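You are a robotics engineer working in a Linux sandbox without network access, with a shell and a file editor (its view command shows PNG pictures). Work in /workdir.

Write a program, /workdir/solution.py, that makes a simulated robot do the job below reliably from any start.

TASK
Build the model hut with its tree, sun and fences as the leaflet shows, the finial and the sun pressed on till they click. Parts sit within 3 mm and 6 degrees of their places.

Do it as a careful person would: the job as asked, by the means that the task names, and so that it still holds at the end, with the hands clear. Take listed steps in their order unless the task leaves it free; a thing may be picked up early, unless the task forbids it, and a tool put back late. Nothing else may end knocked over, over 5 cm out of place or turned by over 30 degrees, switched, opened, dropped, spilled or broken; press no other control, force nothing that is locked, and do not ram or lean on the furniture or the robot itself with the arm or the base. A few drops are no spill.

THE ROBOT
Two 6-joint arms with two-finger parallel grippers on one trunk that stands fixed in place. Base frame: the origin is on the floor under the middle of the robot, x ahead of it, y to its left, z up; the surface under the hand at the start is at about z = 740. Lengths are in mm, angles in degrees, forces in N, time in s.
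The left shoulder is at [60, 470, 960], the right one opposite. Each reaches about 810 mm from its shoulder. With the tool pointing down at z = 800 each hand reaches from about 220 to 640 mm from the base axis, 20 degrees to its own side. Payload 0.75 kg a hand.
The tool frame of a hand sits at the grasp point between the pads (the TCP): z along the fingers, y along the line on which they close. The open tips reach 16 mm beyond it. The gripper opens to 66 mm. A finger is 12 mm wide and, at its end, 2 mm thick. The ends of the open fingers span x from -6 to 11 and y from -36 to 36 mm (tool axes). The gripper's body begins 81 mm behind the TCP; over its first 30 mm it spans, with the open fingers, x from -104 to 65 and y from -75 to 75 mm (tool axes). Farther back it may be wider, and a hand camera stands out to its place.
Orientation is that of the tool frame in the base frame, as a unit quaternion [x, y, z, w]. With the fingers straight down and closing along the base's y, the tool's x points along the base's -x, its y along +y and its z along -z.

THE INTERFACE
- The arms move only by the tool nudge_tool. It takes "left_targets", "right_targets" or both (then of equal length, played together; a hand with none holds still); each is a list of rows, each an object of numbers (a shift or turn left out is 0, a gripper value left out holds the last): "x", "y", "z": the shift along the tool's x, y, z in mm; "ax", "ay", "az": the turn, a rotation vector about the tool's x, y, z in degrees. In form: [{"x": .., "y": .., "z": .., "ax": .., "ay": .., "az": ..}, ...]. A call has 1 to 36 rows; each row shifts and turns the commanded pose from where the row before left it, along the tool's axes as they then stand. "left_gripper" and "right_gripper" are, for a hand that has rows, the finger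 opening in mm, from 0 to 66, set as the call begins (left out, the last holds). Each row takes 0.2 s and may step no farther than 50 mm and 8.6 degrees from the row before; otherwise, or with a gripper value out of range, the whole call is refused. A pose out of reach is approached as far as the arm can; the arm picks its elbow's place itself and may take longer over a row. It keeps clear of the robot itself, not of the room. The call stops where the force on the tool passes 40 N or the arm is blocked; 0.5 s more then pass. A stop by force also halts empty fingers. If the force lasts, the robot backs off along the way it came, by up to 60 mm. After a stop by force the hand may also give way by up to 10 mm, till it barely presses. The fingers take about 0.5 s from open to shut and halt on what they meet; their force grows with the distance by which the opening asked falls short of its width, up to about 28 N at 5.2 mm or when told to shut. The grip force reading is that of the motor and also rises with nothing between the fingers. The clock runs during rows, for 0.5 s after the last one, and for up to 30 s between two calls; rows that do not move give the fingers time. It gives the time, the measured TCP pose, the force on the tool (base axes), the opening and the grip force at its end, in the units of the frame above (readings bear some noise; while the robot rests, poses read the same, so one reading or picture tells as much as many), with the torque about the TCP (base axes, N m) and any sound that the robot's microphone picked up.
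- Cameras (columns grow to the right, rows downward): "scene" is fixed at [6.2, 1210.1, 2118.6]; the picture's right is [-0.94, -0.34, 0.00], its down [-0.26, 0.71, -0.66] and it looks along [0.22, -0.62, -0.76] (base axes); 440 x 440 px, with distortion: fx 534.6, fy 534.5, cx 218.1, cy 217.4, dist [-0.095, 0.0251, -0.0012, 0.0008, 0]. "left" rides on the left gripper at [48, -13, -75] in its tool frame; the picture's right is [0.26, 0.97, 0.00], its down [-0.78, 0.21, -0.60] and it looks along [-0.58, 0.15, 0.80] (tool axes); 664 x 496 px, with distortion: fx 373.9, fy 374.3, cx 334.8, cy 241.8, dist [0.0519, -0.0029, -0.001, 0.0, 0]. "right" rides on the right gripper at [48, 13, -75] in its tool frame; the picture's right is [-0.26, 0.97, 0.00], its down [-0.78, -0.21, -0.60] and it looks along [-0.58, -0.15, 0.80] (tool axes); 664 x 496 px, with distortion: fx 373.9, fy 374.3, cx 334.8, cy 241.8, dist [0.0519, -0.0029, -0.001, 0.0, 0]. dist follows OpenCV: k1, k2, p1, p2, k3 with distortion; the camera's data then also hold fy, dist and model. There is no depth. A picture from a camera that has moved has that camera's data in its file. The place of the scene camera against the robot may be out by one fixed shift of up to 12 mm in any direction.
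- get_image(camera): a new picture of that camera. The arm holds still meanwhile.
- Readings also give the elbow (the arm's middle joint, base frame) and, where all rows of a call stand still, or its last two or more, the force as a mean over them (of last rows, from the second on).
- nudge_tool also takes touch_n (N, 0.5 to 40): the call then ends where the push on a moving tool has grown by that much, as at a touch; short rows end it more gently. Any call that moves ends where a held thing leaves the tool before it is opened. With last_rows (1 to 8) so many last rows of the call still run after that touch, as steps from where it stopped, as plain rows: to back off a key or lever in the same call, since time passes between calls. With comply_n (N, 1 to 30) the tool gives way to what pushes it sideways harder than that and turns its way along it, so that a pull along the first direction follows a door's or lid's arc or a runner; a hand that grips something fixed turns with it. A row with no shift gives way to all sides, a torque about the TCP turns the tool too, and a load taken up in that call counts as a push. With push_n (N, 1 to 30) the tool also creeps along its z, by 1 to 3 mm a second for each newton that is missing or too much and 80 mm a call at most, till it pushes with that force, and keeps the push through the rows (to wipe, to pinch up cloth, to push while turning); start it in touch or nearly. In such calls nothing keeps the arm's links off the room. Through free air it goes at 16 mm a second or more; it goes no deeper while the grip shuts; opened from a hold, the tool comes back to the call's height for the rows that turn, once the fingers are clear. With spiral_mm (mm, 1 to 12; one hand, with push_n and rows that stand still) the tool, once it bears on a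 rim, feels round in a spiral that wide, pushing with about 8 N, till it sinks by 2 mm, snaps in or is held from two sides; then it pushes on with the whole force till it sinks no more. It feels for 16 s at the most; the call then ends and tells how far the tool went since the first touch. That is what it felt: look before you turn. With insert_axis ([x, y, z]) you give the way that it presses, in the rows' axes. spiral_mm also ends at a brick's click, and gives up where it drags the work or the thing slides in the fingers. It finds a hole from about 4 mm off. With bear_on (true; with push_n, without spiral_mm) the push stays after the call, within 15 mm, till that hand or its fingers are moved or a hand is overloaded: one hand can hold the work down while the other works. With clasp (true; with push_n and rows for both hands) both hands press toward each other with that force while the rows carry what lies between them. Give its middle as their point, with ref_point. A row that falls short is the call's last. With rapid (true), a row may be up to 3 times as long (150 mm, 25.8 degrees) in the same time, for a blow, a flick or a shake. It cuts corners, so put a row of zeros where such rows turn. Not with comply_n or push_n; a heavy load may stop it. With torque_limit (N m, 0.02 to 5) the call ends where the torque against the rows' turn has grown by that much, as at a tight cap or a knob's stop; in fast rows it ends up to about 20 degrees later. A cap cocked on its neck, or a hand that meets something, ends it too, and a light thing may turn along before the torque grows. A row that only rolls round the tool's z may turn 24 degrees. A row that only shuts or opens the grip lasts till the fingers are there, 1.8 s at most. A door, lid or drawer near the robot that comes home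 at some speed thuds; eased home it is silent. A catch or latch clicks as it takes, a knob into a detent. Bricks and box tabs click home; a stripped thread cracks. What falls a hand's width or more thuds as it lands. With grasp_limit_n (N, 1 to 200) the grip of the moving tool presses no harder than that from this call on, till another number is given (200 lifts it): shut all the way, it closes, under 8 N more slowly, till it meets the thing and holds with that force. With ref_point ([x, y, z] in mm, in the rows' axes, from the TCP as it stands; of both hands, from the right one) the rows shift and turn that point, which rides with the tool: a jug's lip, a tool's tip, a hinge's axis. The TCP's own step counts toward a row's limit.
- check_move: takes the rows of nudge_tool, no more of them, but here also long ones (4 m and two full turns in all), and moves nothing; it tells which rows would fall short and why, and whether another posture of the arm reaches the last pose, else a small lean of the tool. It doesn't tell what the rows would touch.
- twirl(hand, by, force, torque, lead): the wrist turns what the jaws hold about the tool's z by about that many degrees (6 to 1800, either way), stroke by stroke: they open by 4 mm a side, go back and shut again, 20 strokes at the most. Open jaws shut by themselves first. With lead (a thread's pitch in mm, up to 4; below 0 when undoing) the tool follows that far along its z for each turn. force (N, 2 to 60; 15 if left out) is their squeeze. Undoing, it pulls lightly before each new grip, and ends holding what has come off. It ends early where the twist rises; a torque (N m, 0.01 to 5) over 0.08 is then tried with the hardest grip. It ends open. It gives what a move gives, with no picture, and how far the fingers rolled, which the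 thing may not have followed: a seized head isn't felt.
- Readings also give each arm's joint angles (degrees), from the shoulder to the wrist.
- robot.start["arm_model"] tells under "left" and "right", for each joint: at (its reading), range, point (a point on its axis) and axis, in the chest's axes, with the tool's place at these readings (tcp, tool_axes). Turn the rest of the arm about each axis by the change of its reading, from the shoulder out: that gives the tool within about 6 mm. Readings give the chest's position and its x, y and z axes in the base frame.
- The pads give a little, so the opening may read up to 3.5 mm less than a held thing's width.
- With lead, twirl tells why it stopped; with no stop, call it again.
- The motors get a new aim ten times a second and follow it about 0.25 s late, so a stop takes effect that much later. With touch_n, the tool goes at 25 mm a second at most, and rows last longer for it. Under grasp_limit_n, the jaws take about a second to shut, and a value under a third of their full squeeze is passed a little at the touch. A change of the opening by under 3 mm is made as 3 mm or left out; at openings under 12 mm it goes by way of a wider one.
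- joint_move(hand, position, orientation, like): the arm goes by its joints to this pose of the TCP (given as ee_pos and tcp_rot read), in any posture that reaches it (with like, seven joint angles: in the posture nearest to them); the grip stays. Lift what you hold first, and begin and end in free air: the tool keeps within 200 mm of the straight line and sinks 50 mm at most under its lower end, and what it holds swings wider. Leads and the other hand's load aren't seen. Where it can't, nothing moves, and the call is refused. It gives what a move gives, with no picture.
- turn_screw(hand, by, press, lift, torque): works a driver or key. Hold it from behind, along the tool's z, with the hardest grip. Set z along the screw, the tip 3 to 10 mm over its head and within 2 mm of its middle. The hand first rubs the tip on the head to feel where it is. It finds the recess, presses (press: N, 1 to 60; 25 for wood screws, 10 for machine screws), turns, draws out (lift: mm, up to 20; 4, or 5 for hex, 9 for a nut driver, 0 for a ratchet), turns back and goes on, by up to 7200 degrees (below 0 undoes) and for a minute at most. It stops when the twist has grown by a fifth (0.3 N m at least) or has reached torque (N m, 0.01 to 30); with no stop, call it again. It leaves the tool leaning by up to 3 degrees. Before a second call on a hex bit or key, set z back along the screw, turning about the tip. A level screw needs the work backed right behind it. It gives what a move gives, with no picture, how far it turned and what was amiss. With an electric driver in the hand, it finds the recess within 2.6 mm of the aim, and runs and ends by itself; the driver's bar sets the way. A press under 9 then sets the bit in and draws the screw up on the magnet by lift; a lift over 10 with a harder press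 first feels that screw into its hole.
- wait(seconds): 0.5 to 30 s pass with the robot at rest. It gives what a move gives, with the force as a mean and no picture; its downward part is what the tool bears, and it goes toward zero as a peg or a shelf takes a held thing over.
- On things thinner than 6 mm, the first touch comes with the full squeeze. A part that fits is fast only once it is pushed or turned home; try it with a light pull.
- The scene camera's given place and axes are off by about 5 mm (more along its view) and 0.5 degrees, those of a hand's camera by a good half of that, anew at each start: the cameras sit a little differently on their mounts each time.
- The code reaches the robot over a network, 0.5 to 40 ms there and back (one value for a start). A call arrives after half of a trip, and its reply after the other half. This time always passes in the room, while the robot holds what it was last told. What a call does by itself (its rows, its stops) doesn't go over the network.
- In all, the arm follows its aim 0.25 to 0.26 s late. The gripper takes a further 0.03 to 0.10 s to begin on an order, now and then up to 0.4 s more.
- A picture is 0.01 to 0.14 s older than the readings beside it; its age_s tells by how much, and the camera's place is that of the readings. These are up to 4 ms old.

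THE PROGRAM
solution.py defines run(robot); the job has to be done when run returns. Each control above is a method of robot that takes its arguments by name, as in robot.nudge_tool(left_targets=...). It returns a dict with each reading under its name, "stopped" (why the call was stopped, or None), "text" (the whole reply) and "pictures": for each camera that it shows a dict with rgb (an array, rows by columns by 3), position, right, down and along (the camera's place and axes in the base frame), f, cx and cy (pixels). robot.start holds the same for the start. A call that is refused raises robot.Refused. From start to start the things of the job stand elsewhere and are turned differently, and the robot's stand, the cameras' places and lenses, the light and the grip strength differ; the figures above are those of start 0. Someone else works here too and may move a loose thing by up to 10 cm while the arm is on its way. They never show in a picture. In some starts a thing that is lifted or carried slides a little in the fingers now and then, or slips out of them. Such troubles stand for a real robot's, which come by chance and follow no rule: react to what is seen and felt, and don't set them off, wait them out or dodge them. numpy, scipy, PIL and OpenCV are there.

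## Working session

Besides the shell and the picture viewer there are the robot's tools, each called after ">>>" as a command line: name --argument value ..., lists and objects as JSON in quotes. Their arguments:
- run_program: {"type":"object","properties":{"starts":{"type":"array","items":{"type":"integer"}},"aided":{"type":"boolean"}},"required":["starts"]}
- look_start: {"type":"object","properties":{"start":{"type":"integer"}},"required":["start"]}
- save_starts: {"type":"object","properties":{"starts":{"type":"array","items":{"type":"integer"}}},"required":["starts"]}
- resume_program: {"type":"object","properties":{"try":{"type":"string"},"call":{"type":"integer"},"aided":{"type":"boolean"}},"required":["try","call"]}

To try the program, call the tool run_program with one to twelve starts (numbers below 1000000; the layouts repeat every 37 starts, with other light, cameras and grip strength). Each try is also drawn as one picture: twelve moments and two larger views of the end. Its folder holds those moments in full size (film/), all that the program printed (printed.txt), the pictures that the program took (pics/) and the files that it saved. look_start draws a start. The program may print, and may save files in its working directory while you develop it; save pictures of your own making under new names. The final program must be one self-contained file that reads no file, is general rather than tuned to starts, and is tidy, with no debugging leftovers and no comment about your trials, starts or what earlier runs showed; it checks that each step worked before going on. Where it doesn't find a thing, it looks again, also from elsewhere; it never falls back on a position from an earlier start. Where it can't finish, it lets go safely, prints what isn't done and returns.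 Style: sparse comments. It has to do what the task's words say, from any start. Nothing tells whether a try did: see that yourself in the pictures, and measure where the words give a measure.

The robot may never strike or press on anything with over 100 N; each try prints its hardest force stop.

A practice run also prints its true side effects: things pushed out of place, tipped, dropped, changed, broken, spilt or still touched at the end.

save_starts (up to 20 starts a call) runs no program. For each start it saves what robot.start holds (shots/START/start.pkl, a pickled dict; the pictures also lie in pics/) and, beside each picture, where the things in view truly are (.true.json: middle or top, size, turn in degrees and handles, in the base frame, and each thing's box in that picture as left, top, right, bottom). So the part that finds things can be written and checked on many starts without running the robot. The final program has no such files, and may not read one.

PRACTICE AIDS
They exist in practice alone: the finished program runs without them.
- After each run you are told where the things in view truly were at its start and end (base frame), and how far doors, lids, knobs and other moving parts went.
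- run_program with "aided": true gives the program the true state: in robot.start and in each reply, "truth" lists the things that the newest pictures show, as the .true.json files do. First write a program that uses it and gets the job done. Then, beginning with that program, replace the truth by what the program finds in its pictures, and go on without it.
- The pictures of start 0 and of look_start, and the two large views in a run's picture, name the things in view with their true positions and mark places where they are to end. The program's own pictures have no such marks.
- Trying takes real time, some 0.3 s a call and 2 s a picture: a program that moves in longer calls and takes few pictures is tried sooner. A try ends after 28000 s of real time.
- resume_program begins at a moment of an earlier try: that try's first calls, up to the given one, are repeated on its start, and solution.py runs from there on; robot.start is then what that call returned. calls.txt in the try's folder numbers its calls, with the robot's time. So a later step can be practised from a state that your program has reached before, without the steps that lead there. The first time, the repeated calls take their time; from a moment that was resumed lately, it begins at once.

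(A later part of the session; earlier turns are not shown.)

```bash
cd /workdir; cat src/d_vision.py
```

```text
# ---------------------------------------------------------------- pictures

# Hue from and to, saturation from and to, brightness from and to (the table being 1).
COLOURS = {'lawn': [(75, 113, 0.28, 1, 0.15, 9)], 'leaf': [(110, 160, 0.22, 1, 0.15, 9)], 'red': [(-12, 19, 0.22, 1, 0.4, 9)],
           'brown': [(8, 29, 0.27, 0.9, 0.17, 1.6)], 'olive': [(0, 68, 0.25, 0.9, 0.15, 1.3)], 'orange': [(14, 34, 0.52, 1, 0.7, 9), (8, 32, 0.72, 1, 0.2, 9)],
           'wood': [(26, 60, 0.24, 0.58, 0.6, 9)], 'yellow': [(34, 66, 0.53, 1, 0.3, 9), (49, 66, 0.33, 1, 1.3, 9)],
           'blue': [(170, 222, 0.11, 0.7, 0.3, 9)], 'white': [(-60, 300, 0, 0.17, 1.15, 9)], 'pale': [(-60, 300, 0, 0.24, 0.6, 9)],
           'cream': [(20, 70, 0.05, 0.3, 1.0, 9)], 'ivory': [(10, 80, 0.05, 0.5, 0.35, 9)], 'green': [(70, 165, 0.15, 1, 0.08, 9)],
           'black': [(-60, 300, 0, 0.4, 0, 0.62)]}
# Shade and the lawn's glow shift the colour of a part.
TINTED = {'brown': 'olive', 'white': 'pale', 'cream': 'ivory', 'leaf': 'green'}


class Picture:
    def __init__(self, arm, data):
        self.arm, self.rgb, self.gap = arm, data['rgb'], arm.gap
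        self.q = solve(arm.shoulder, camera_pose(data) @ inv(arm.mount))
        self.smooth = cv2.GaussianBlur(self.rgb.astype(np.float32), (0, 0), 0.6)
        self.focal = np.array([data['f'], data.get('fy', data['f'])])
        self.centre = np.array([data['cx'], data['cy']])
        self.distortion = np.array(data.get('dist', [0] * 5), float)
        self.size = np.array(self.rgb.shape[1::-1])
        self.hsv, self.masks = None, {}

    def pose(self):
        return self.arm.pose(self.q) @ self.arm.eye()

    def pixels(self, P):
        z = np.maximum(P[:, 2], 1)
        x, y = P[:, 0] / z, P[:, 1] / z
        r2 = np.minimum(x * x + y * y, 2.5)
        k1, k2, p1, p2, _ = self.distortion
        k = 1 + r2 * (k1 + k2 * r2)
        return np.c_[x * k + 2 * p1 * x * y + p2 * (r2 + 2 * x * x),
                     y * k + p1 * (r2 + 2 * y * y) + 2 * p2 * x * y] * self.focal + self.centre

    def project(self, P):
        return self.pixels(carry(inv(self.pose()), P))

    def inside(self, uv, margin=4):
        return ((uv > margin) & (uv < self.size - 1 - margin)).all(1)

    def ground(self, uv, z):
        K = np.array([[self.focal[0], 0, self.centre[0]], [0, self.focal[1], self.centre[1]], [0, 0, 1]])
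        flat = cv2.undistortPoints(np.asarray(uv, float).reshape(-1, 1, 2), K, self.distortion).reshape(-1, 2)
        T = self.pose()
        rays = level(flat, 1) @ T[:3, :3].T
        return T[:3, 3] + rays * ((z - T[2, 3]) / np.minimum(rays[:, 2], -1e-3))[:, None]

    def table_colour(self):
        uv = np.mgrid[4:self.size[0]:8, 4:self.size[1]:8].reshape(2, -1).T
        P, rgb = self.ground(uv, TABLE), self.smooth[uv[:, 1], uv[:, 0]]
        top = rgb.max(1)
        plain = (P[:, 0] > 320) & (P[:, 0] < 950) & (np.abs(P[:, 1]) < 680) & (top > 72) & (top < 225) & (np.ptp(rgb, axis=1) < 0.2 * top)
        return rgb[plain]

    def mask(self, colour):
        if self.hsv is None:
            table = self.table_colour()
            grey = np.median(table[:, 1]) if len(table) > 150 else 130
            self.hsv = cv2.cvtColor(cv2.GaussianBlur(self.smooth, (0, 0), 0.6)
                                    / self.arm.balance / np.float32(np.clip(grey, 100, 190)), cv2.COLOR_RGB2HSV)
            self.hsv[..., 0] = (self.hsv[..., 0] + 60) % 360 - 60
        if colour not in self.masks:
            self.masks[colour] = np.max([cv2.inRange(self.hsv, box[::2].copy(), box[1::2].copy()) for box in np.array(COLOURS[colour], float)], 0) // 255
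        return self.masks[colour]

    def outlines(self, shape, T):
        """The convex outline of each block of a shape, in pixels."""
        T = inv(self.pose()) @ T
        blocks = [carry(T, P) for P in shape.corners]
        return [cv2.convexHull(self.pixels(P[P[:, 2] > 10]).astype(np.float32))[:, 0] for P in blocks if (P[:, 2] > 10).sum() > 2]

    def fingers(self):
        eye = inv(self.arm.eye())
        return [(FINGERS[side], eye @ frame((0, side * self.gap / 2, 0))) for side in (-1, 1)]

    def profiles(self, image, uv, normal, offsets):
        along = np.c_[-normal[:, 1], normal[:, 0]]
        return sum(cv2.remap(image, ((uv + k * along)[:, None] + offsets[None, :, None] * normal[:, None]).astype(np.float32),
                             None, cv2.INTER_CUBIC, borderMode=cv2.BORDER_REPLICATE) for k in (-1, 0, 1)) / 3

    def sharp_edges(self, marks, reach):
        """For each mark, how far along its normal the nearest strong edge lies (nan for none)."""
        offsets = np.arange(-reach - 1, reach + 1.01, 0.5)
        colour = self.profiles(self.smooth, marks.uv, marks.normal, offsets)
        change = colour[:, 2:] - colour[:, :-2]
        strength = np.where((marks.kind == RIM)[:, None] & (change.sum(2) > 0), 0, norm(change))
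        offsets, middle = offsets[1:-1], strength[:, 1:-1]
        peak = (middle >= strength[:, :-2]) & (middle > strength[:, 2:]) & (middle > 5)
        score = np.where(peak, middle ** 0.7 * np.exp(-0.5 * (offsets[1:-1] / (0.7 * reach)) ** 2), 0)
        k, i = score.argmax(1) + 1, np.arange(len(score))
        a, b, c = strength[i, k - 1], strength[i, k], strength[i, k + 1]
        return np.where(score.max(1) > 0, offsets[k] + 0.25 * (a - c) / np.minimum(a - 2 * b + c, -1e-6), np.nan)

    def colour_edges(self, marks, colour, reach):
        """The same for the place where the colour ends, which can be told from much farther off."""
        offsets = np.arange(-int(reach) - 3.5, int(reach) + 4)
        total = np.cumsum(self.profiles(self.mask(colour).astype(np.float32), marks.uv, marks.normal, offsets), 1)
        drop = (2 * total[:, 3:-3] - total[:, :-6] - total[:, 6:]) / 3
        offsets = offsets[3:-3] + 0.5
        score = np.where(drop > 0.55, drop * np.exp(-0.5 * (offsets / (0.8 * reach)) ** 2), 0)
        return np.where((score.max(1) > 0) & marks.outline & marks.painted, offsets[score.argmax(1)], np.nan)

    def colour_shift(self, marks, colour, reach):
        """The same by the one shift of all marks that best puts the colour inside them."""
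        used = marks.outline & marks.painted
        if used.sum() < 8:
            return np.full(marks.count, np.nan)
        uv, normal = (v[used][::1 + used.sum() // 120] for v in (marks.uv, marks.normal))
        depth = np.clip(0.07 * np.sqrt(np.abs(np.linalg.eigvalsh(np.cov(uv.T))[0])), 1.5, 7)
        soft = cv2.GaussianBlur(self.mask(colour).astype(np.float32), (0, 0), depth * 0.7)
        steps = np.linspace(-reach, reach, 2 * int(reach / max(2, depth / 2)) + 1)
        shifts = np.array(list(itertools.product(steps, steps)))
        inner, outer = (cv2.remap(soft, ((uv + k * normal)[None] + shifts[:, None]).astype(np.float32), None, cv2.INTER_LINEAR,
                                  borderMode=cv2.BORDER_REPLICATE) for k in (-depth, depth))
        score = (inner - outer).mean(1) * np.exp(-0.3 * (norm(shifts) / reach) ** 2)
        return marks.normal @ shifts[score.argmax()] if score.max() > 0.1 else np.full(marks.count, np.nan)


class Marks:
    """Points along the edges of a shape that a picture should show; T takes the shape into the camera's frame."""

    def __init__(self, picture, shape, T, screens, floor=-np.inf, spacing=4):
        E = shape.edges
        to_eye = unit(inv(T)[:3, 3] - E[:, :3])
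        f1, f2 = (to_eye * E[:, 6:9]).sum(1), (to_eye * E[:, 9:12]).sum(1)
        outline = ((f1 > 0) != (f2 > 0)) & (E[:, 12] != RIM)
        shown = np.where(E[:, 12] == RIM, f1 > 0.15, outline | ((E[:, 12] == CREASE) & (f1 > 0)))
        e = np.flatnonzero(shown & (E[:, :3] @ T[2, :3] + T[2, 3] > 15) & (E[:, 3:6] @ T[2, :3] + T[2, 3] > 15))
        length = np.minimum(norm(picture.pixels(carry(T, E[e, :3])) - picture.pixels(carry(T, E[e, 3:6]))), 600) + 1e-9
        total = np.r_[0, np.cumsum(length)]
        at = np.arange(spacing / 2, total[-1], spacing)
        k = np.searchsorted(total, at) - 1
        share, e, length = (at - total[k]) / length[k], e[k], length[k]
        local = E[e, :3] + share[:, None] * (E[e, 3:6] - E[e, :3])
        both = E[e, 6:9] + E[e, 9:12]
        grazing = unit(np.cross(E[e, 3:6] - E[e, :3], inv(T)[:3, 3] - local))
        outward = np.where(outline[e, None], grazing * np.sign((grazing * both).sum(1, keepdims=True)), unit(both))
        rounding = shape.bevel * (E[e, 12:13] == CREASE)
        local = local + rounding * (outward - 2 * both / np.maximum((both * both).sum(1, keepdims=True), 0.5))
        P = carry(T, local)
        uv = picture.pixels(P)
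        keep = picture.inside(uv) & (local[:, 2] > floor) & ((length < 12) | (np.minimum(share, 1 - share) * length > 1.5))
        for screen, S in screens:
            if keep.any():
                back = inv(S)
                keep[keep] = ~screen.hides(back[:3, 3], carry(back, P[keep]))
        e, P, self.local, self.uv = e[keep], P[keep], local[keep], uv[keep]
        self.edge, self.share, self.scale = e, share[keep], picture.focal[0] / P[:, 2]
        self.kind, self.outline, self.painted = E[e, 12], outline[e], E[e, 13] > 0
        self.blur = np.where(self.outline | (self.kind == RIM), 0.08, 0.1 + 0.45 * shape.bevel) * self.scale
        gradient = np.stack([(picture.pixels(P + 0.01 * T[:3, k]) - self.uv) / 0.01 for k in range(3)], 2)
        along = unit(np.einsum('nij,nj->ni', gradient, E[e, 3:6] - E[e, :3]))
        normal = np.c_[along[:, 1], -along[:, 0]]
        outward = np.where((self.kind == RIM)[:, None], E[e, 9:12], E[e, 6:9] + E[e, 9:12])
        self.normal = normal * np.where(np.einsum('ni,nij,nj->n', normal, gradient, outward) < 0, -1, 1)[:, None]
        pull = np.einsum('ni,nij->nj', self.normal, gradient)
        self.rows = np.c_[pull, np.cross(self.local, pull) * DEG]
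        self.count = len(e)
        self.alone = np.ones(len(e), bool)

    def support(self, picture, colour):
        """How well the picture bears the marks out, from 0 to 1."""
        hit = np.abs(picture.sharp_edges(self, 3)) < np.maximum(1, 0.25 * self.scale + self.blur)
        inner, outer = ((self.uv + k * self.normal).round().astype(int).T[::-1] for k in (-2.5, 2.5))
        weight = np.where(self.outline | (self.kind == RIM), 1, 0.3) * np.where(self.alone, 1, 0.2)
        weight = weight * np.where(picture.mask('black')[tuple(outer)] & self.outline, 0.4, 1)
        paint = picture.mask(TINTED.get(colour, colour))[tuple(inner)][self.outline & self.painted]
        return np.average(hit, weights=weight) * (min(1, 0.3 + 1.4 * paint.mean()) if len(paint) > 8 else 1)


def single_out(all_marks):
    """Flags the marks that have another edge so near that the two could be mixed up."""
    uv, normal, outline = (np.concatenate([getattr(m, name) for m in all_marks]) for name in ('uv', 'normal', 'outline'))
    owner = np.concatenate([np.full(m.count, k) for k, m in enumerate(all_marks)])
    pairs = cKDTree(uv).query_pairs(3.6, output_type='ndarray')
    i, j = np.r_[pairs, pairs[:, ::-1]].T
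    beside = np.abs(((uv[j] - uv[i]) * normal[i]).sum(1)) > 0.9
    alone = np.ones(len(uv), bool)
    alone[i[(owner[i] != owner[j]) | (beside & (outline[j] | ~outline[i]))]] = False
    for k, marks in enumerate(all_marks):
        marks.alone = alone[owner == k]


# ---------------------------------------------------------------- the world

FLAT = np.array([1, 1, 0, 0, 0, 1.0])
MODEL_ERROR = np.diag(np.r_[[0.1] * 3, [0.06] * 3] ** 2)


class Body:
    def __init__(self, kind, at=None, parent=None, T=None):
        self.kind, self.shape, self.at, self.parent, self.T = kind, kind.shape, at, parent, T
        self.sure = False

    def pose(self):
        return self.T if self.parent is None else self.parent.pose() @ self.T

    def middle(self):
        return carry(self.pose(), self.shape.middle)

    def misfit(self, T):
        """How far the body is from a pose, as a share of the 3 mm and 6 degrees that are allowed."""
        off = inv(T) @ self.pose()
        turned_by = min(norm(rotvec((off @ spin)[:3, :3])) for spin in self.kind.spins) if self.kind.turns else angle(off[:3, 2], UP)
        return max(norm(carry(off, self.shape.middle) - self.shape.middle) / 3, turned_by / 6)

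    def jacobian(self, size):
        J = np.zeros((6, size)) if self.parent is None else self.parent.jacobian(size)
        if self.at:
            J[:, self.at] += adjoint(self.pose())
        return J


class World:
    """A Kalman filter over the errors of both arms and the poses of all things, fed with edges from pictures."""

    def __init__(self, robot):
        n = len(ARM_SIGMA)
        self.arms = [Arm(side, robot, slice(k * n, (k + 1) * n)) for k, side in enumerate(('left', 'right'))]
        self.arms[0].other, self.arms[1].other = self.arms[1], self.arms[0]
        kinds = [LAWN, TRAY, TRAY] + [entry[0] for entry in PACKING]
        self.bodies = [Body(kind, slice(2 * n + 6 * k, 2 * n + 6 * k + 6)) for k, kind in enumerate(kinds)]
        self.lawn, self.parts = self.bodies[0], self.bodies[3:]
        self.trays = {'left': self.bodies[1], 'right': self.bodies[2]}
        self.size = 2 * n + 6 * len(kinds)
        self.cov = np.diag(np.r_[ARM_SIGMA, ARM_SIGMA, np.zeros(6 * len(kinds))] ** 2)
        self.boards, self.leaflet, self.filled = self.bodies[:3], None, {}

    def known(self):
        return [b for b in self.bodies if b.T is not None]

    def loose(self):
        return [part for part in self.parts if part not in self.filled.values()]

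    def carriers(self, seat):
        return [self.filled.get(SEATS[k]) for k in seat.on]

    def neighbours(self, seat):
        return [part for other, part in self.filled.items() if other is not seat and norm((other.T - seat.T)[:2, 3]) < 95]

    def seat_pose(self, seat):
        """Where a seat is, going by the tops of the parts that carry it."""
        lawn = self.lawn.pose()
        if not seat.on:
            return lawn @ seat.T
        planned, found = [], []
        for k, carrier in zip(seat.on, self.carriers(seat)):
            top = (0, 0, carrier.shape.points[:, 2].max())
            planned.append(carry(SEATS[k].T, top))
            found.append(carry(inv(lawn) @ carrier.pose(), top))
        shift = np.mean(found, 0) - np.mean(planned, 0)
        yaw = wrap(heading(found[1] - found[0]) - heading(planned[1] - planned[0])) if len(seat.on) == 2 else 0
        return lawn @ frame(shift) @ seat.T @ turn(rz(yaw))

    def homes(self, part):
        """The free pockets and seats that could hold a part, each with the board that it belongs to."""
        homes = [(self.trays[tray].pose() @ frame(at, rz(yaw)), self.trays[tray]) for kind, tray, at, yaw in PACKING if kind is part.kind and at[2]]
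        homes += [(self.seat_pose(seat), self.lawn) for seat in SEATS if seat.kind is part.kind and all(self.carriers(seat))]
        return [(T, board) for T, board in homes if not any(b.sure and b is not part and b.kind is part.kind and b.misfit(T) < 2 for b in self.parts)]

    def put(self, body, T, sigma, parent=None, axes=None):
        """Sets a body's pose afresh; sigma is about its own axes, or about those of the frame axes."""
        body.parent, body.T = parent, T if parent is None else inv(parent.pose()) @ T
        self.cov[body.at, :] = self.cov[:, body.at] = 0
        self.loosen(body, sigma, axes)

    def loosen(self, body, sigma, axes=None):
        A = np.eye(6) if axes is None else adjoint(inv(body.pose()) @ axes)
        self.cov[body.at, body.at] += A @ np.diag(np.square(sigma)) @ A.T

    def respin(self, body, spin):
        """Turns a body's axes by a spin that leaves its looks the same."""
        body.T = body.T @ spin
        A = np.eye(self.size)
        A[body.at, body.at] = adjoint(inv(spin))
        self.cov = A @ self.cov @ A.T

    def spread(self, body, other=None):
        """Standard deviations of a body's pose in its own axes, against another body or arm."""
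        J = body.jacobian(self.size) - (0 if other is None else other.jacobian(self.size))
        J = adjoint(inv(body.pose())) @ J
        return np.sqrt(np.maximum(np.diag(J @ self.cov @ J.T), 0))

    def save(self):
        return [a.par.copy() for a in self.arms], [(b.parent, b.T) for b in self.bodies], self.cov.copy()

    def restore(self, saved, shift=None):
        for arm, par in zip(self.arms, saved[0]):
            arm.par = par + (0 if shift is None else shift[arm.at])
        for body, (parent, T) in zip(self.bodies, saved[1]):
            body.parent, body.T = parent, T if shift is None or T is None else T @ twist(shift[body.at])
        self.cov = saved[2].copy()

    def drift(self, arm, q):
        keep = math.exp(-norm(q - arm.seen_from) / 30)
        at = slice(arm.at.start + DRIFT.start, arm.at.start + DRIFT.stop)
        self.cov[at, :] *= keep
        self.cov[:, at] *= keep
        self.cov[at, at] += np.diag((1 - keep ** 2) * ARM_SIGMA[DRIFT] ** 2)
        arm.par[DRIFT] *= keep
        arm.seen_from = q

    def screens(self, picture, bodies):
        back = inv(picture.pose())
        shapes = [(b.shape, b.pose()) for b in self.known() if b.sure or b in self.boards or b in bodies]
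        return [(shape, back @ T) for shape, T in shapes + picture.arm.other.shapes()] + picture.fingers()

    def marks(self, picture, body, screens):
        T = inv(picture.pose()) @ body.pose()
        direction = unit(carry(T, body.shape.middle))
        half = math.asin(min(1, body.shape.radius / norm(carry(T, body.shape.middle)))) / DEG
        near = []
        for shape, S in screens:
            middle = carry(S, shape.middle)
            if norm(middle) < shape.radius or angle(middle, direction) < half + math.asin(shape.radius / norm(middle)) / DEG:
                near.append((shape, S))
        sunk = -body.T[2, 3] if body.parent in self.boards else 0
        return Marks(picture, body.shape, T, near if body.at else [], sunk + 3 if sunk > 5 else -np.inf)

    def sightings(self, picture, bodies):
        arm = picture.arm
        camera = arm.jacobian(self.size, picture.q)
        camera[:, arm.at.start + MOUNT.start:arm.at.start + MOUNT.stop] = adjoint(picture.pose())
        screens = self.screens(picture, bodies)
        found = [(body, self.marks(picture, body, screens)) for body in bodies]
        found = [(body, marks) for body, marks in found if marks.count >= 10]
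        if found:
            single_out([marks for _, marks in found])
        return [(body, marks, adjoint(inv(body.pose())) @ (body.jacobian(self.size) - camera)) for body, marks in found]

    def align(self, picture, bodies):
        saved, shift, gain = self.save(), np.zeros(self.size), np.eye(self.size)
        doubt = {}
        for body, marks, J in self.sightings(picture, bodies):
            doubt[body] = 3 * np.percentile(np.sqrt(np.abs((marks.rows @ (J @ self.cov @ J.T) * marks.rows).sum(1))), 80)
        widest = max(doubt.values(), default=0)
        for limit in (70, 20, 13, 9, 6, 4, 3, 2, 2):
            if not doubt or (widest < 9 if limit == 70 else limit > max(4, widest / 2)):
                continue
            terms = []
            for body, marks, J in self.sightings(picture, doubt):
                reach = max(2, min(limit, math.ceil(doubt[body])))
                if reach <= 4:
                    offset = np.where(marks.alone, picture.sharp_edges(marks, reach), np.nan)
                elif limit == 70:
                    offset, reach = picture.colour_shift(marks, body.shape.colour, reach), max(5, reach / 2)
                else:
                    offset = picture.colour_edges(marks, body.shape.colour, reach)
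                found = np.isfinite(offset)
                terms.append((marks.rows[found], offset[found] + marks.rows[found] @ (J @ shift), J, reach, marks.blur[found]))
            for scale in (1, 0.5, 0.25, 0.25):
                H, g = np.zeros((self.size, self.size)), np.zeros(self.size)
                for rows, offset, J, reach, blur in terms:
                    miss = (offset - rows @ (J @ shift)) / np.hypot(scale * reach, blur)
                    weight = 1 / (1 + miss ** 2) / (max(0.6, reach / 2.5) ** 2 + 4 * blur ** 2)
                    h = rows.T @ (rows * weight[:, None])
                    soften = np.linalg.inv(np.eye(6) + h @ MODEL_ERROR)
                    H += J.T @ soften @ h @ J
                    g += J.T @ soften @ rows.T @ (weight * offset)
                gain = np.eye(self.size) + saved[2] @ H
                shift = np.linalg.solve(gain, saved[2] @ g)
            self.restore(saved, shift)
        cov = np.linalg.solve(gain, saved[2])
        self.cov = (cov + cov.T) / 2
        return {body: marks.support(picture, body.shape.colour) for body, marks, _ in self.sightings(picture, doubt)}

    def update(self, picture, bodies):
        """Fits the bodies to the picture, leaving out those that it does not bear out; gives each one's support."""
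        self.drift(picture.arm, picture.q)
        self.drift(picture.arm.other, picture.arm.other.q)
        saved, bodies, support = self.save(), [b for b in bodies if b.T is not None], {}
        while bodies:
            result = self.align(picture, bodies)
            support.update(result)
            good = [b for b in result if result[b] >= b.kind.seen]
            if len(good) == len(result):
                break
            self.restore(saved)
            bodies = good
        return support

    def see_fingers(self, picture):
        arm = picture.arm
        now, arm.q = arm.q, picture.q
        fingers = [Body(Kind('finger', FINGERS[side], 1), None, arm, frame((0, side * picture.gap / 2, 0))) for side in (-1, 1)]
        saved = self.save()
        good = min(self.align(picture, fingers).values(), default=0) > 0.85
        if not good:
            self.restore(saved)
        arm.q = now
        return good

    def attempt(self, picture, body, T, sigma):
        """Tries a guess at a body's pose against a picture; gives the support and the state that goes with it."""
        saved = self.save()
        self.put(body, T, sigma)
        support = self.align(picture, [body]).get(body, 0)
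        result = self.save()
        self.restore(saved)
        return support, result

    def plan_view(self, pictures, z, colours):
        """Votes of the pictures over a 4 mm grid at height z: the sum of the weights of the colours seen there."""
        grid = np.mgrid[150:800:4, -800:800:4]
        P, votes, count = level(grid.reshape(2, -1).T, z), 0, 1e-3
        for picture in pictures:
            uv = picture.project(P).round().astype(int)
            inside = picture.inside(uv, 0)
            u, v = uv[inside].T
            vote, seen = np.zeros((2, len(P)))
            seen[inside] = 1 - picture.mask('black')[v, u]
            vote[inside] = sum(weight * picture.mask(colour)[v, u].astype(float) for colour, weight in colours.items()) - 1
            votes, count = votes + vote * seen, count + seen
        return (votes / count).reshape(grid.shape[1:]).astype(np.float32), grid

    def best_place(self, pictures, box, z, colours, yaws, side, open_behind=False):
        """Where the box holds the most votes and has the fewest round it."""
        votes, grid = self.plan_view(pictures, z, colours)
        patch = np.mgrid[-248:249:4, -248:249:4].transpose(1, 2, 0)
        best = (-np.inf,)
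        for yaw in yaws:
            local = patch @ rz(yaw)[:2, :2]
            outside = np.maximum(box[:2] - local, local - box[2:]).max(2)
            border = (outside < 24) & ((local[..., 0] < box[2]) | (not open_behind))
            template = np.where(outside < 0, 1, np.where(border, -1, 0)).astype(np.float32)
            score = cv2.filter2D(votes, -1, template, borderType=cv2.BORDER_CONSTANT) - 1e4 * (grid[1] * side < 0)
            at = np.unravel_index(score.argmax(), score.shape)
            best = max(best, (score[at], grid[0][at], grid[1][at], yaw))
        return frame((best[1], best[2], z), rz(best[3]))

    def find_board(self, board, pictures):
        if board is self.lawn:
            search = TABLE + 26, {'lawn': 2}, range(0, 180, 5), 0
        else:
            search = TABLE + 18, {'wood': 2, 'yellow': 1.2, 'red': 1.2, 'leaf': 1.2, 'brown': 0.6}, range(-30, 31, 3), pictures[0].arm.sign
        half = board.shape.points.max(0)[:2]
        place = self.best_place(pictures, np.r_[-half, half], *search)
        guesses = [place, place @ turn(rz(180))] if board is self.lawn else [place]
        doubt = 8 + 3 * self.spread(Body(board.kind, None, pictures[0].arm, EYE))[3:].max()
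        results = [self.attempt(picture, board, T, FLAT * (doubt, doubt, 0, 0, 0, 4)) for T in guesses for picture in pictures
                   if picture.inside(picture.project(T[None, :3, 3]), 20).all() and (board.T is None or T[:3, 0] @ board.T[:3, 0] > 0)]
        support, state = max(results, key=lambda r: r[0], default=(0, None))
        if support >= board.kind.seen:
            self.restore(state)

    def find_leaflet(self, pictures):
        self.leaflet = LEAFLET, self.best_place(pictures, np.array([0, -216, 24, 216]), TABLE, {'white': 2}, range(-20, 21, 2), 0, True)
```

```bash
cd /workdir; cat src/d_weigh.py src/e_plan.py
```

```text
# ---------------------------------------------------------------- finding loose parts

POCKET = np.array([0.3, 0.3, 0.15, 0.4, 0.4, 1.0])
LOOSE = np.array([2.5, 2.5, 0.2, 0.3, 0.3, 0])
LOOK_ALIKES = [{'red', 'brown', 'orange', 'yellow'}, {'cream', 'white'}, {'leaf'}, {'blue'}]


def paint(image, polygons, value, grow=0):
    for polygon in polygons:
        points = np.round(np.clip(polygon, -4000, 4000) * 8).astype(np.int32)
        cv2.fillConvexPoly(image, points, value, shift=3)
        if grow:
            cv2.polylines(image, [points], True, value, grow, shift=3)
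    return image


def unexplained(world, picture, part):
    """Where a picture has the part's colour with nothing known to account for it, and where it can tell at all."""
    colour = part.shape.colour
    alike = next(group for group in LOOK_ALIKES if colour in group)
    found, clear = picture.mask(colour).copy(), np.ones_like(picture.mask(colour))
    for shape, T in [(b.shape, b.pose()) for b in world.known() if b.sure and b is not part] + [world.leaflet]:
        if shape.colour in alike or shape is LEAFLET:
            paint(clear, picture.outlines(shape, T), 0, 5)
    for shape, T in picture.fingers():
        paint(clear, picture.outlines(shape, picture.pose() @ T), 0, 3)
    found = cv2.morphologyEx(found & clear, cv2.MORPH_OPEN, np.ones((3, 3), np.uint8))
    return found, clear & (found | (1 - cv2.erode(picture.mask('black'), np.ones((9, 9), np.uint8))))


def likely_places(world, pictures, part, count=3):
    """Points where the pictures agree on a patch of the part's colour and size."""
    size = np.sort(np.ptp(part.shape.points, axis=0))
    grid = np.mgrid[200:760:4, -780:780:4]
    masks, places = [unexplained(world, p, part) for p in pictures], []
    inner, outer = (max(1, int(w / 8)) * 2 + 1 for w in (0.6 * size[1], 1.3 * size[2] + 16))
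    for z in TABLE + size[0] / 2 + np.array([0, 12, 24]):
        P, votes, seen = level(grid.reshape(2, -1).T, z), 0, 0.7
        for picture, (found, clear) in zip(pictures, masks):
            uv = picture.project(P).round().astype(int)
            u, v = np.clip(uv, 0, picture.size - 1).T
            inside = picture.inside(uv, 0)
            votes, seen = votes + found[v, u] * inside, seen + clear[v, u] * inside
        share = (votes / seen).reshape(grid.shape[1:]).astype(np.float32) ** 2
        score = cv2.blur(share, (inner, inner)) - cv2.blur(share, (outer, outer))
        peaks = np.argwhere((score == cv2.dilate(score, np.ones((9, 9)))) & (score > 0.04))
        places += [(score[i, j], np.r_[grid[:, i, j], z]) for i, j in peaks]
    chosen = []
    for score, place in sorted(places, key=lambda p: -p[0]):
        if all(norm(place - other) > 20 + size[2] / 2 for _, other in chosen):
            chosen.append((score, place))
    return chosen[:count]


def attitudes(kind):
    if kind.turns:
        faces = [np.eye(3), rx(180)] + [rx(90) @ rz(a) for a in (0, 90, 180, 270)]
        return [rz(yaw) @ R for R in faces for yaw in range(0, 360, 12)]
    k = np.arange(260)
    z = 1 - (1 if kind is LARGE_CROWN else 2) * k / 259
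    return [swing(UP, axis) for axis in np.c_[np.sqrt(1 - z * z)[:, None] * np.c_[np.cos(2.4 * k), np.sin(2.4 * k)], z]]


class Patch:
    """A small window of a picture round the patch of colour that is nearest to a place."""
    SIZE = 100

    def __init__(self, world, picture, part, place):
        self.picture, self.shape, self.camera = picture, part.shape, picture.pose()
        found, clear = unexplained(world, picture, part)
        self.range = carry(inv(self.camera), place)[2]
        self.zoom = self.SIZE / (2 * (1.7 * part.shape.radius + 14) * picture.focal[0] / self.range)
        self.origin = picture.project(place[None])[0] - self.SIZE / 2 / self.zoom
        M = np.c_[np.eye(2), -self.origin] * self.zoom
        found, self.clear = (cv2.warpAffine(m, M, (self.SIZE,) * 2) for m in (found, clear))
        count, labels, stats, centres = cv2.connectedComponentsWithStats(found)
        weight = stats[:, 4] * np.exp(-np.square(norm(centres - self.SIZE / 2) / (0.25 * self.SIZE)))
        weight[0] = 0
        self.mask = ((weight > 0.3 * weight.max())[labels]).astype(np.uint8)
        self.centre = np.argwhere(self.mask).mean(0)[::-1] if self.mask.sum() > 20 else None
        self.filled = cv2.drawContours(self.mask.copy(), cv2.findContours(self.mask, cv2.RETR_EXTERNAL, cv2.CHAIN_APPROX_NONE)[0], -1, 1, -1)
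        bright = cv2.warpAffine(picture.smooth.max(2), M, (self.SIZE,) * 2) * cv2.erode(self.filled, np.ones((3, 3)))
        around = cv2.morphologyEx(bright, cv2.MORPH_CLOSE, cv2.getStructuringElement(cv2.MORPH_ELLIPSE, (21, 21)))
        dark = cv2.GaussianBlur((1 - (bright + 5) / (around + 5)) * (bright > 0), (0, 0), 1.3)
        _, darkness, _, self.spot = cv2.minMaxLoc(dark)
        self.spotted = np.clip((darkness - 0.15) / 0.15, 0, 1)

    def hole_conflict(self, T):
        """From 0 to 1: a dark spot that is not the hole under a part at T, or that hole in view with no dark spot."""
        facing = T[:3, 2] @ unit(T[:3, 3] - self.camera[:3, 3])
        uv = np.clip((self.picture.project(T[None, :3, 3])[0] - self.origin) * self.zoom, 0, self.SIZE - 1)
        miss = min(1, norm(uv - self.spot) / 14) if facing > 0 else 1
        return self.spotted * miss + (1 - self.spotted) * np.clip(3 * facing - 1, 0, 1) * self.clear[int(uv[1]), int(uv[0])]

    def compare(self, T):
        """The overlap with the shape at T, and two rows of the equations for the shift that centres it."""
        drawn = paint(np.zeros_like(self.mask), [(P - self.origin) * self.zoom for P in self.picture.outlines(self.shape, T)], 1) & self.clear
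        moments = cv2.moments(drawn, True)
        if not moments['m00']:
            return 0, np.zeros((2, 4))
        overlap = (drawn & self.filled).sum() / (drawn | self.filled).sum()
        miss = (self.centre - np.array([moments['m10'], moments['m01']]) / moments['m00']) / self.zoom
        P = carry(inv(self.camera), carry(T, self.shape.middle))
        rows = np.c_[np.eye(2), -P[:2] / P[2]] @ self.camera[:3, :3].T
        return overlap, np.c_[rows, miss * P[2] / self.picture.focal]


def ground_height(world, points):
    return np.max([np.where((np.abs(carry(inv(b.pose()), points)[..., :2]) < b.shape.points.max(0)[:2]).all(-1), b.pose()[2, 3], TABLE)
                   for b in world.boards], 0)


def identify(world, pictures, part, place):
    """Finds the pose of a part near a place from close pictures; tells whether it did."""
    patches = [patch for patch in (Patch(world, p, part, place) for p in pictures) if patch.centre is not None]
    if len(patches) < 2:
        return False
    guesses, kind = [], part.kind

    def likeness(T):
        return np.mean([patch.compare(T)[0] - 0.6 * kind.hollow * patch.hole_conflict(T) for patch in patches])

    def rated(T, sigma, board=None, bonus=0.0):
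        saved = world.save()
        world.put(part, T, sigma, board, T if bonus else T @ frame(part.shape.middle))
        for picture in pictures:
            world.align(picture, [part])
        support = [marks.support(p, part.shape.colour) for p in pictures for _, marks, _ in world.sightings(p, [part])]
        support, state, fitted = np.mean(support) if len(support) > 1 else 0, world.save(), part.pose()
        world.restore(saved)
        return support + likeness(fitted) + bonus * min(1, 2.5 - abs(fitted - T)[2, 3]), support, state, fitted

    for R in attitudes(kind):
        T = frame(place - R @ part.shape.middle, R)
        for _ in range(2 if guesses else 4):
            rows = np.vstack([patch.compare(T)[1] for patch in patches])
            T[:3, 3] += np.linalg.solve(rows[:, :3].T @ rows[:, :3] + 0.01 * np.eye(3), rows[:, :3].T @ rows[:, 3])
        place = carry(T, part.shape.middle) if not guesses else place
        guesses.append((likeness(T), T))
    guesses.sort(key=lambda g: -g[0])
    if guesses[0][0] < 0.4:
        return False
    fits = [rated(T, (3, 3, 3, 7, 7, 7 * bool(kind.turns))) for _, T in guesses[:12 if kind.turns else 4]]
    T = max(fits, key=lambda fit: fit[0])[3]
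    middle = carry(T, part.shape.middle)
    standing = frame((*middle[:2], ground_height(world, middle) - part.shape.points[:, 2].min()), swing(T[:3, 2], UP) @ T[:3, :3])
    fits.append(rated(standing, LOOSE + (0, 0, 1, 0, 0, 5 * bool(kind.turns)), None, 0.08))
    fits += [rated(T, 2 * POCKET, board, 0.16) for T, board in world.homes(part) if norm(carry(T, part.shape.middle) - middle) < 25]
    _, support, state, _ = max(fits, key=lambda fit: fit[0])
    if support >= kind.seen:
        world.restore(state)
    return support >= kind.seen
# ---------------------------------------------------------------- planning

PAD = np.array([2.5, 0, 7.0])
LIFT = np.array([0, -1, 0, 0, 1.0, 0])
LIFTS = [(0, 0), (0, 6), (6, 0), (6, 6), (0, 13), (13, 0), (13, 13), (22, 22), (32, 32)]
WAYS_OUT = [UP] + [rz(bearing) @ ry(-steep)[:, 0] for steep in (50, 10) for bearing in range(0, 360, 45)]
ROBOT_STAND = Shape('black').block(np.vstack([level(rect(500, 1400, -50), z) for z in (0, 840)]))


class Obstacles:
    """All that one arm has to keep clear of."""

    def __init__(self, world, arm, ignore=(), moved_to=None, floor=TABLE, alone=False):
        self.floor = floor
        things = [(b.shape, (moved_to or {}).get(b, b.pose())) for b in world.known() if b not in ignore]
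        things.append((ROBOT_STAND, EYE))
        if world.leaflet:
            things.append(world.leaflet)
        self.things = [(shape, inv(T)) for shape, T in things]
        self.spheres = np.array([(*carry(T, shape.middle), shape.radius) for shape, T in things])
        self.other = np.zeros((0, 4)) if alone else arm.other.balls()[::3] + (0, 0, 0, 25)

    def gap(self, balls, within=25):
        least = min(within, (balls[:, 2] - balls[:, 3]).min() - self.floor)
        low, high = (balls[:, :3] - balls[:, 3:]).min(0), (balls[:, :3] + balls[:, 3:]).max(0)

        def near(spheres):
            return norm(spheres[:, :3] - np.clip(spheres[:, :3], low, high)) - spheres[:, 3] < least

        for k in np.flatnonzero(near(self.spheres)):
            shape, back = self.things[k]
            least = shape.distance(moved(back, balls), least)
        other = self.other[near(self.other)]
        if len(other):
            least = min(least, (norm(balls[:, None, :3] - other[:, :3]) - balls[:, 3:] - other[:, 3]).min())
        return least


def strain(arm, T):
    """How awkward a tool pose is for the arm; infinite where it is out of reach."""
    q = arm.joints(T, exact=False)
    if q is None:
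        return np.inf
    room = np.minimum(q - JOINT_LOW, JOINT_HIGH - q)
    return (np.square(np.maximum(0, 1 - room / (20, 15, 30, 40, 22, 25))) @ (3, 3, 3, 2, 3, 3)
            + (q[3] / 120) ** 2 + (q[5] / 300) ** 2)


def route(world, arm, goal, gap):
    """Joint stations that take the arm and its load to the goal, higher and higher until the way is free."""
    obstacles, rng = Obstacles(world, arm, [arm.held], floor=TABLE + 45), np.random.default_rng(0)

    def balls(q):
        return arm.laden_balls(q, gap)

    def room(q):
        return obstacles.gap(balls(q))

    def way_out(q):
        path = [q]
        while len(path) < 12 and room(path[-1]) < 22:
            steps = [(arm.joints(frame(10 * way) @ arm.pose(path[-1])), way[2]) for way in WAYS_OUT]
            q = max(((room(q) + rise, q) for q, rise in steps if q is not None), key=lambda s: s[0], default=(0, None))[1]
            if q is None or room(q) < room(path[-1]) - 0.3:
                break
            path.append(q)
        return path

    def link(start, end, detours):
        ends = [(balls(q)[:, :3], room(q)) for q in (start, end)]

        def free(q):
            B = balls(q)
            return obstacles.gap(B) >= min(22, *(least - 1.5 + 0.2 * norm(B[:, :3] - P).min() for P, least in ends))

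        for k, (first, last) in enumerate(LIFTS + list(rng.choice((0, 4, 8, 14), (detours, 2)))):
            detour = [(start + end) / 2 + 16 * LIFT + rng.normal(0, (12, 10, 20, 25, 15, 25))] * (k >= len(LIFTS))
            stations = [start + first * LIFT] * bool(first) + detour + [end + last * LIFT] * bool(last)
            stations = [np.clip(q, JOINT_LOW, JOINT_HIGH) for q in stations] + [end]
            if all(free(q) for a, b in itertools.pairwise([start] + stations)
                   for q in np.linspace(a, b, int(norm(balls(a) - balls(b)).max() / 14) + 3)[1:]):
                return stations
        return None

    direct = link(arm.q, goal, 0)
    if direct:
        return direct
    out, back = way_out(arm.q), way_out(goal)[::-1]
    between = link(out[-1], back[0], 60)
    if not between:
        raise Trouble('no free way')
    return out[1:] + between + back[1:]


def viewpoint(world, arm, target, distance, wish, ignore=(), reserved=()):
    """Joints that aim the camera at a point; wish gives the cost of each direction to look from."""
    gaze = unit(np.array([-0.52, 0.14 * arm.sign, 0.84]))
    shapes = [(b.shape, b.pose()) for b in world.known() if b not in ignore and b is not arm.held] + arm.other.shapes()
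    shapes = [(shape, inv(T)) for shape, T in shapes if norm(carry(T, shape.middle) - target) < shape.radius + distance]
    around = target + 10 * np.array([(0, 0, 0), (1, 0, 0), (-1, 0, 0), (0, 1, 0), (0, -1, 0)])
    options = []
    for steep, count in ((90, 1), (72, 6), (55, 12), (40, 12), (25, 18), (12, 18)):
        for bearing in np.arange(count) * 360 / count:
            way = rz(bearing) @ ry(-steep)[:, 0]
            cost, eye = wish(way), target + distance * way
            if cost > 20:
                continue
            cost += 4 * np.any([shape.hides(carry(back, eye), carry(back, around)) for shape, back in shapes] or [[0]], 0).mean()
            for roll in range(0, 360, 30):
                R = rot(way * roll) @ swing(gaze, -way)
                if R[2, 2] < -0.15:
                    T = frame(eye - R @ arm.mount[:3, 3], R)
                    options.append((cost + 0.5 * strain(arm, T) + norm(rotvec(arm.reading[:3, :3].T @ R)) / 300, T))
    obstacles = Obstacles(world, arm, [arm.held])
    obstacles.other = np.vstack([obstacles.other, *reserved])
    for cost, T in sorted(options, key=lambda o: o[0])[:200]:
        q = arm.joints(T) if cost < 50 else None
        if q is not None and obstacles.gap(arm.balls(q, 66)) > 22 and T[2, 3] > TABLE + 85:
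            return q
    return None


def backwards(T):
    """The way up that keeps the open fingers beside what lies between them."""
    return unit(UP - T[2, 1] * T[:3, 1])


class Grasp:
    """A tool pose in a part's frame, with the spins of the part that suit taking and placing it."""

    def __init__(self, tool, width, cost):
        self.tool, self.width, self.cost = tool, width, cost
        self.arm = self.goal = self.start = self.end = self.open_start = self.open_end = None


def grasps(kind, lying=False):
    """A part that lies flat leaves room for the fingertips alone."""
    for height, direction, width, *aside in kind.holds:
        for lean, short in itertools.product(range(-170, 181, 10), (0, 5, 9) if lying else (0,)):
            tool = frame((sum(aside), 0, height), rz(direction) @ ry(-lean) @ DOWN) @ frame(-PAD - (0, 0, short))
            yield Grasp(tool, width, (height - kind.holds[0][0]) / 30 + ((lean - 5) / (35 if lean > 0 else 22)) ** 2 * (abs(lean) < 70)
                        + 6 * (abs(lean) >= 70) + short / 2)


def clear_height(shape, pose, T):
    """How far the tool at T must go back to have its tips above the shape."""
    return max(15, carry(pose, shape.points)[:, 2].max() - carry(T, (2.5, 0, FINGER_TIP))[2] + 14)


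def hand_room(obstacles, arm, T, width, rise):
    """The best opening at T and on the way up from it, and what its lack of room costs."""
    ways = [arm.joints(frame(backwards(T) * h) @ T) for h in (0, 0.3 * rise, 0.65 * rise, rise)]
    best = (np.inf, None)
    if all(q is not None for q in ways):
        for spare in (16, 10, 6):
            opening, room = min(66, width + spare), 7
            for q in ways:
                room = obstacles.gap(arm.balls(q, opening) - (0, 0, -1.5, 0), room)
                if room < 1.2:
                    break
            else:
                best = min(best, (3 / room + 3 / spare, opening))
                if room > 3:
                    break
    return best


def plan_move(world, part, start, goal, depth=0):
    """The grasp that best takes a part from one pose to another, or None."""
    kind, options = part.kind, []
    for arm in world.arms:
        for grasp in grasps(kind, abs(start[2, 2]) < 0.6):
            ends = []
            for pose, rise in ((start, 45), (goal, depth + 20)):
                tools = [(pose @ spin @ grasp.tool, spin) for spin in kind.spins]
                costs = [(max(strain(arm, T), strain(arm, raised(T, rise))) + 6 * T[2, 1] ** 2, spin)
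                         for T, spin in tools if T[2, 2] < -0.42 and abs(T[2, 1]) < 0.75]
                ends.append(sorted((c for c in costs if c[0] < np.inf), key=lambda c: c[0]))
                if not ends[-1]:
                    break
            else:
                options.append((grasp.cost + ends[0][0][0] + ends[1][0][0], arm, grasp, ends))
    rooms = {arm: [Obstacles(world, arm, moved_to={part: T}, alone=True) for T in (start, goal)] for arm in world.arms}
    best = None
    for bound, arm, grasp, ends in sorted(options, key=lambda o: o[0]):
        if best and bound + 1.4 > best.cost:
            break
        chosen = []
        for obstacles, pose, spins in zip(rooms[arm], (start, goal), ends):
            choice = (np.inf,)
            for cost, spin in spins:
                if cost + 0.7 < choice[0]:
                    T = pose @ spin @ grasp.tool
                    tight, opening = hand_room(obstacles, arm, T, grasp.width, clear_height(part.shape, pose, T))
                    choice = min(choice, (cost + tight, spin, opening), key=lambda c: c[0])
            if choice[0] == np.inf:
                break
            chosen.append(choice)
        else:
            grasp.cost += chosen[0][0] + chosen[1][0]
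            grasp.goal = goal
            grasp.arm, (_, grasp.start, grasp.open_start), (_, grasp.end, grasp.open_end) = arm, *chosen
            if best is None or grasp.cost < best.cost:
                best = grasp
    return best
```

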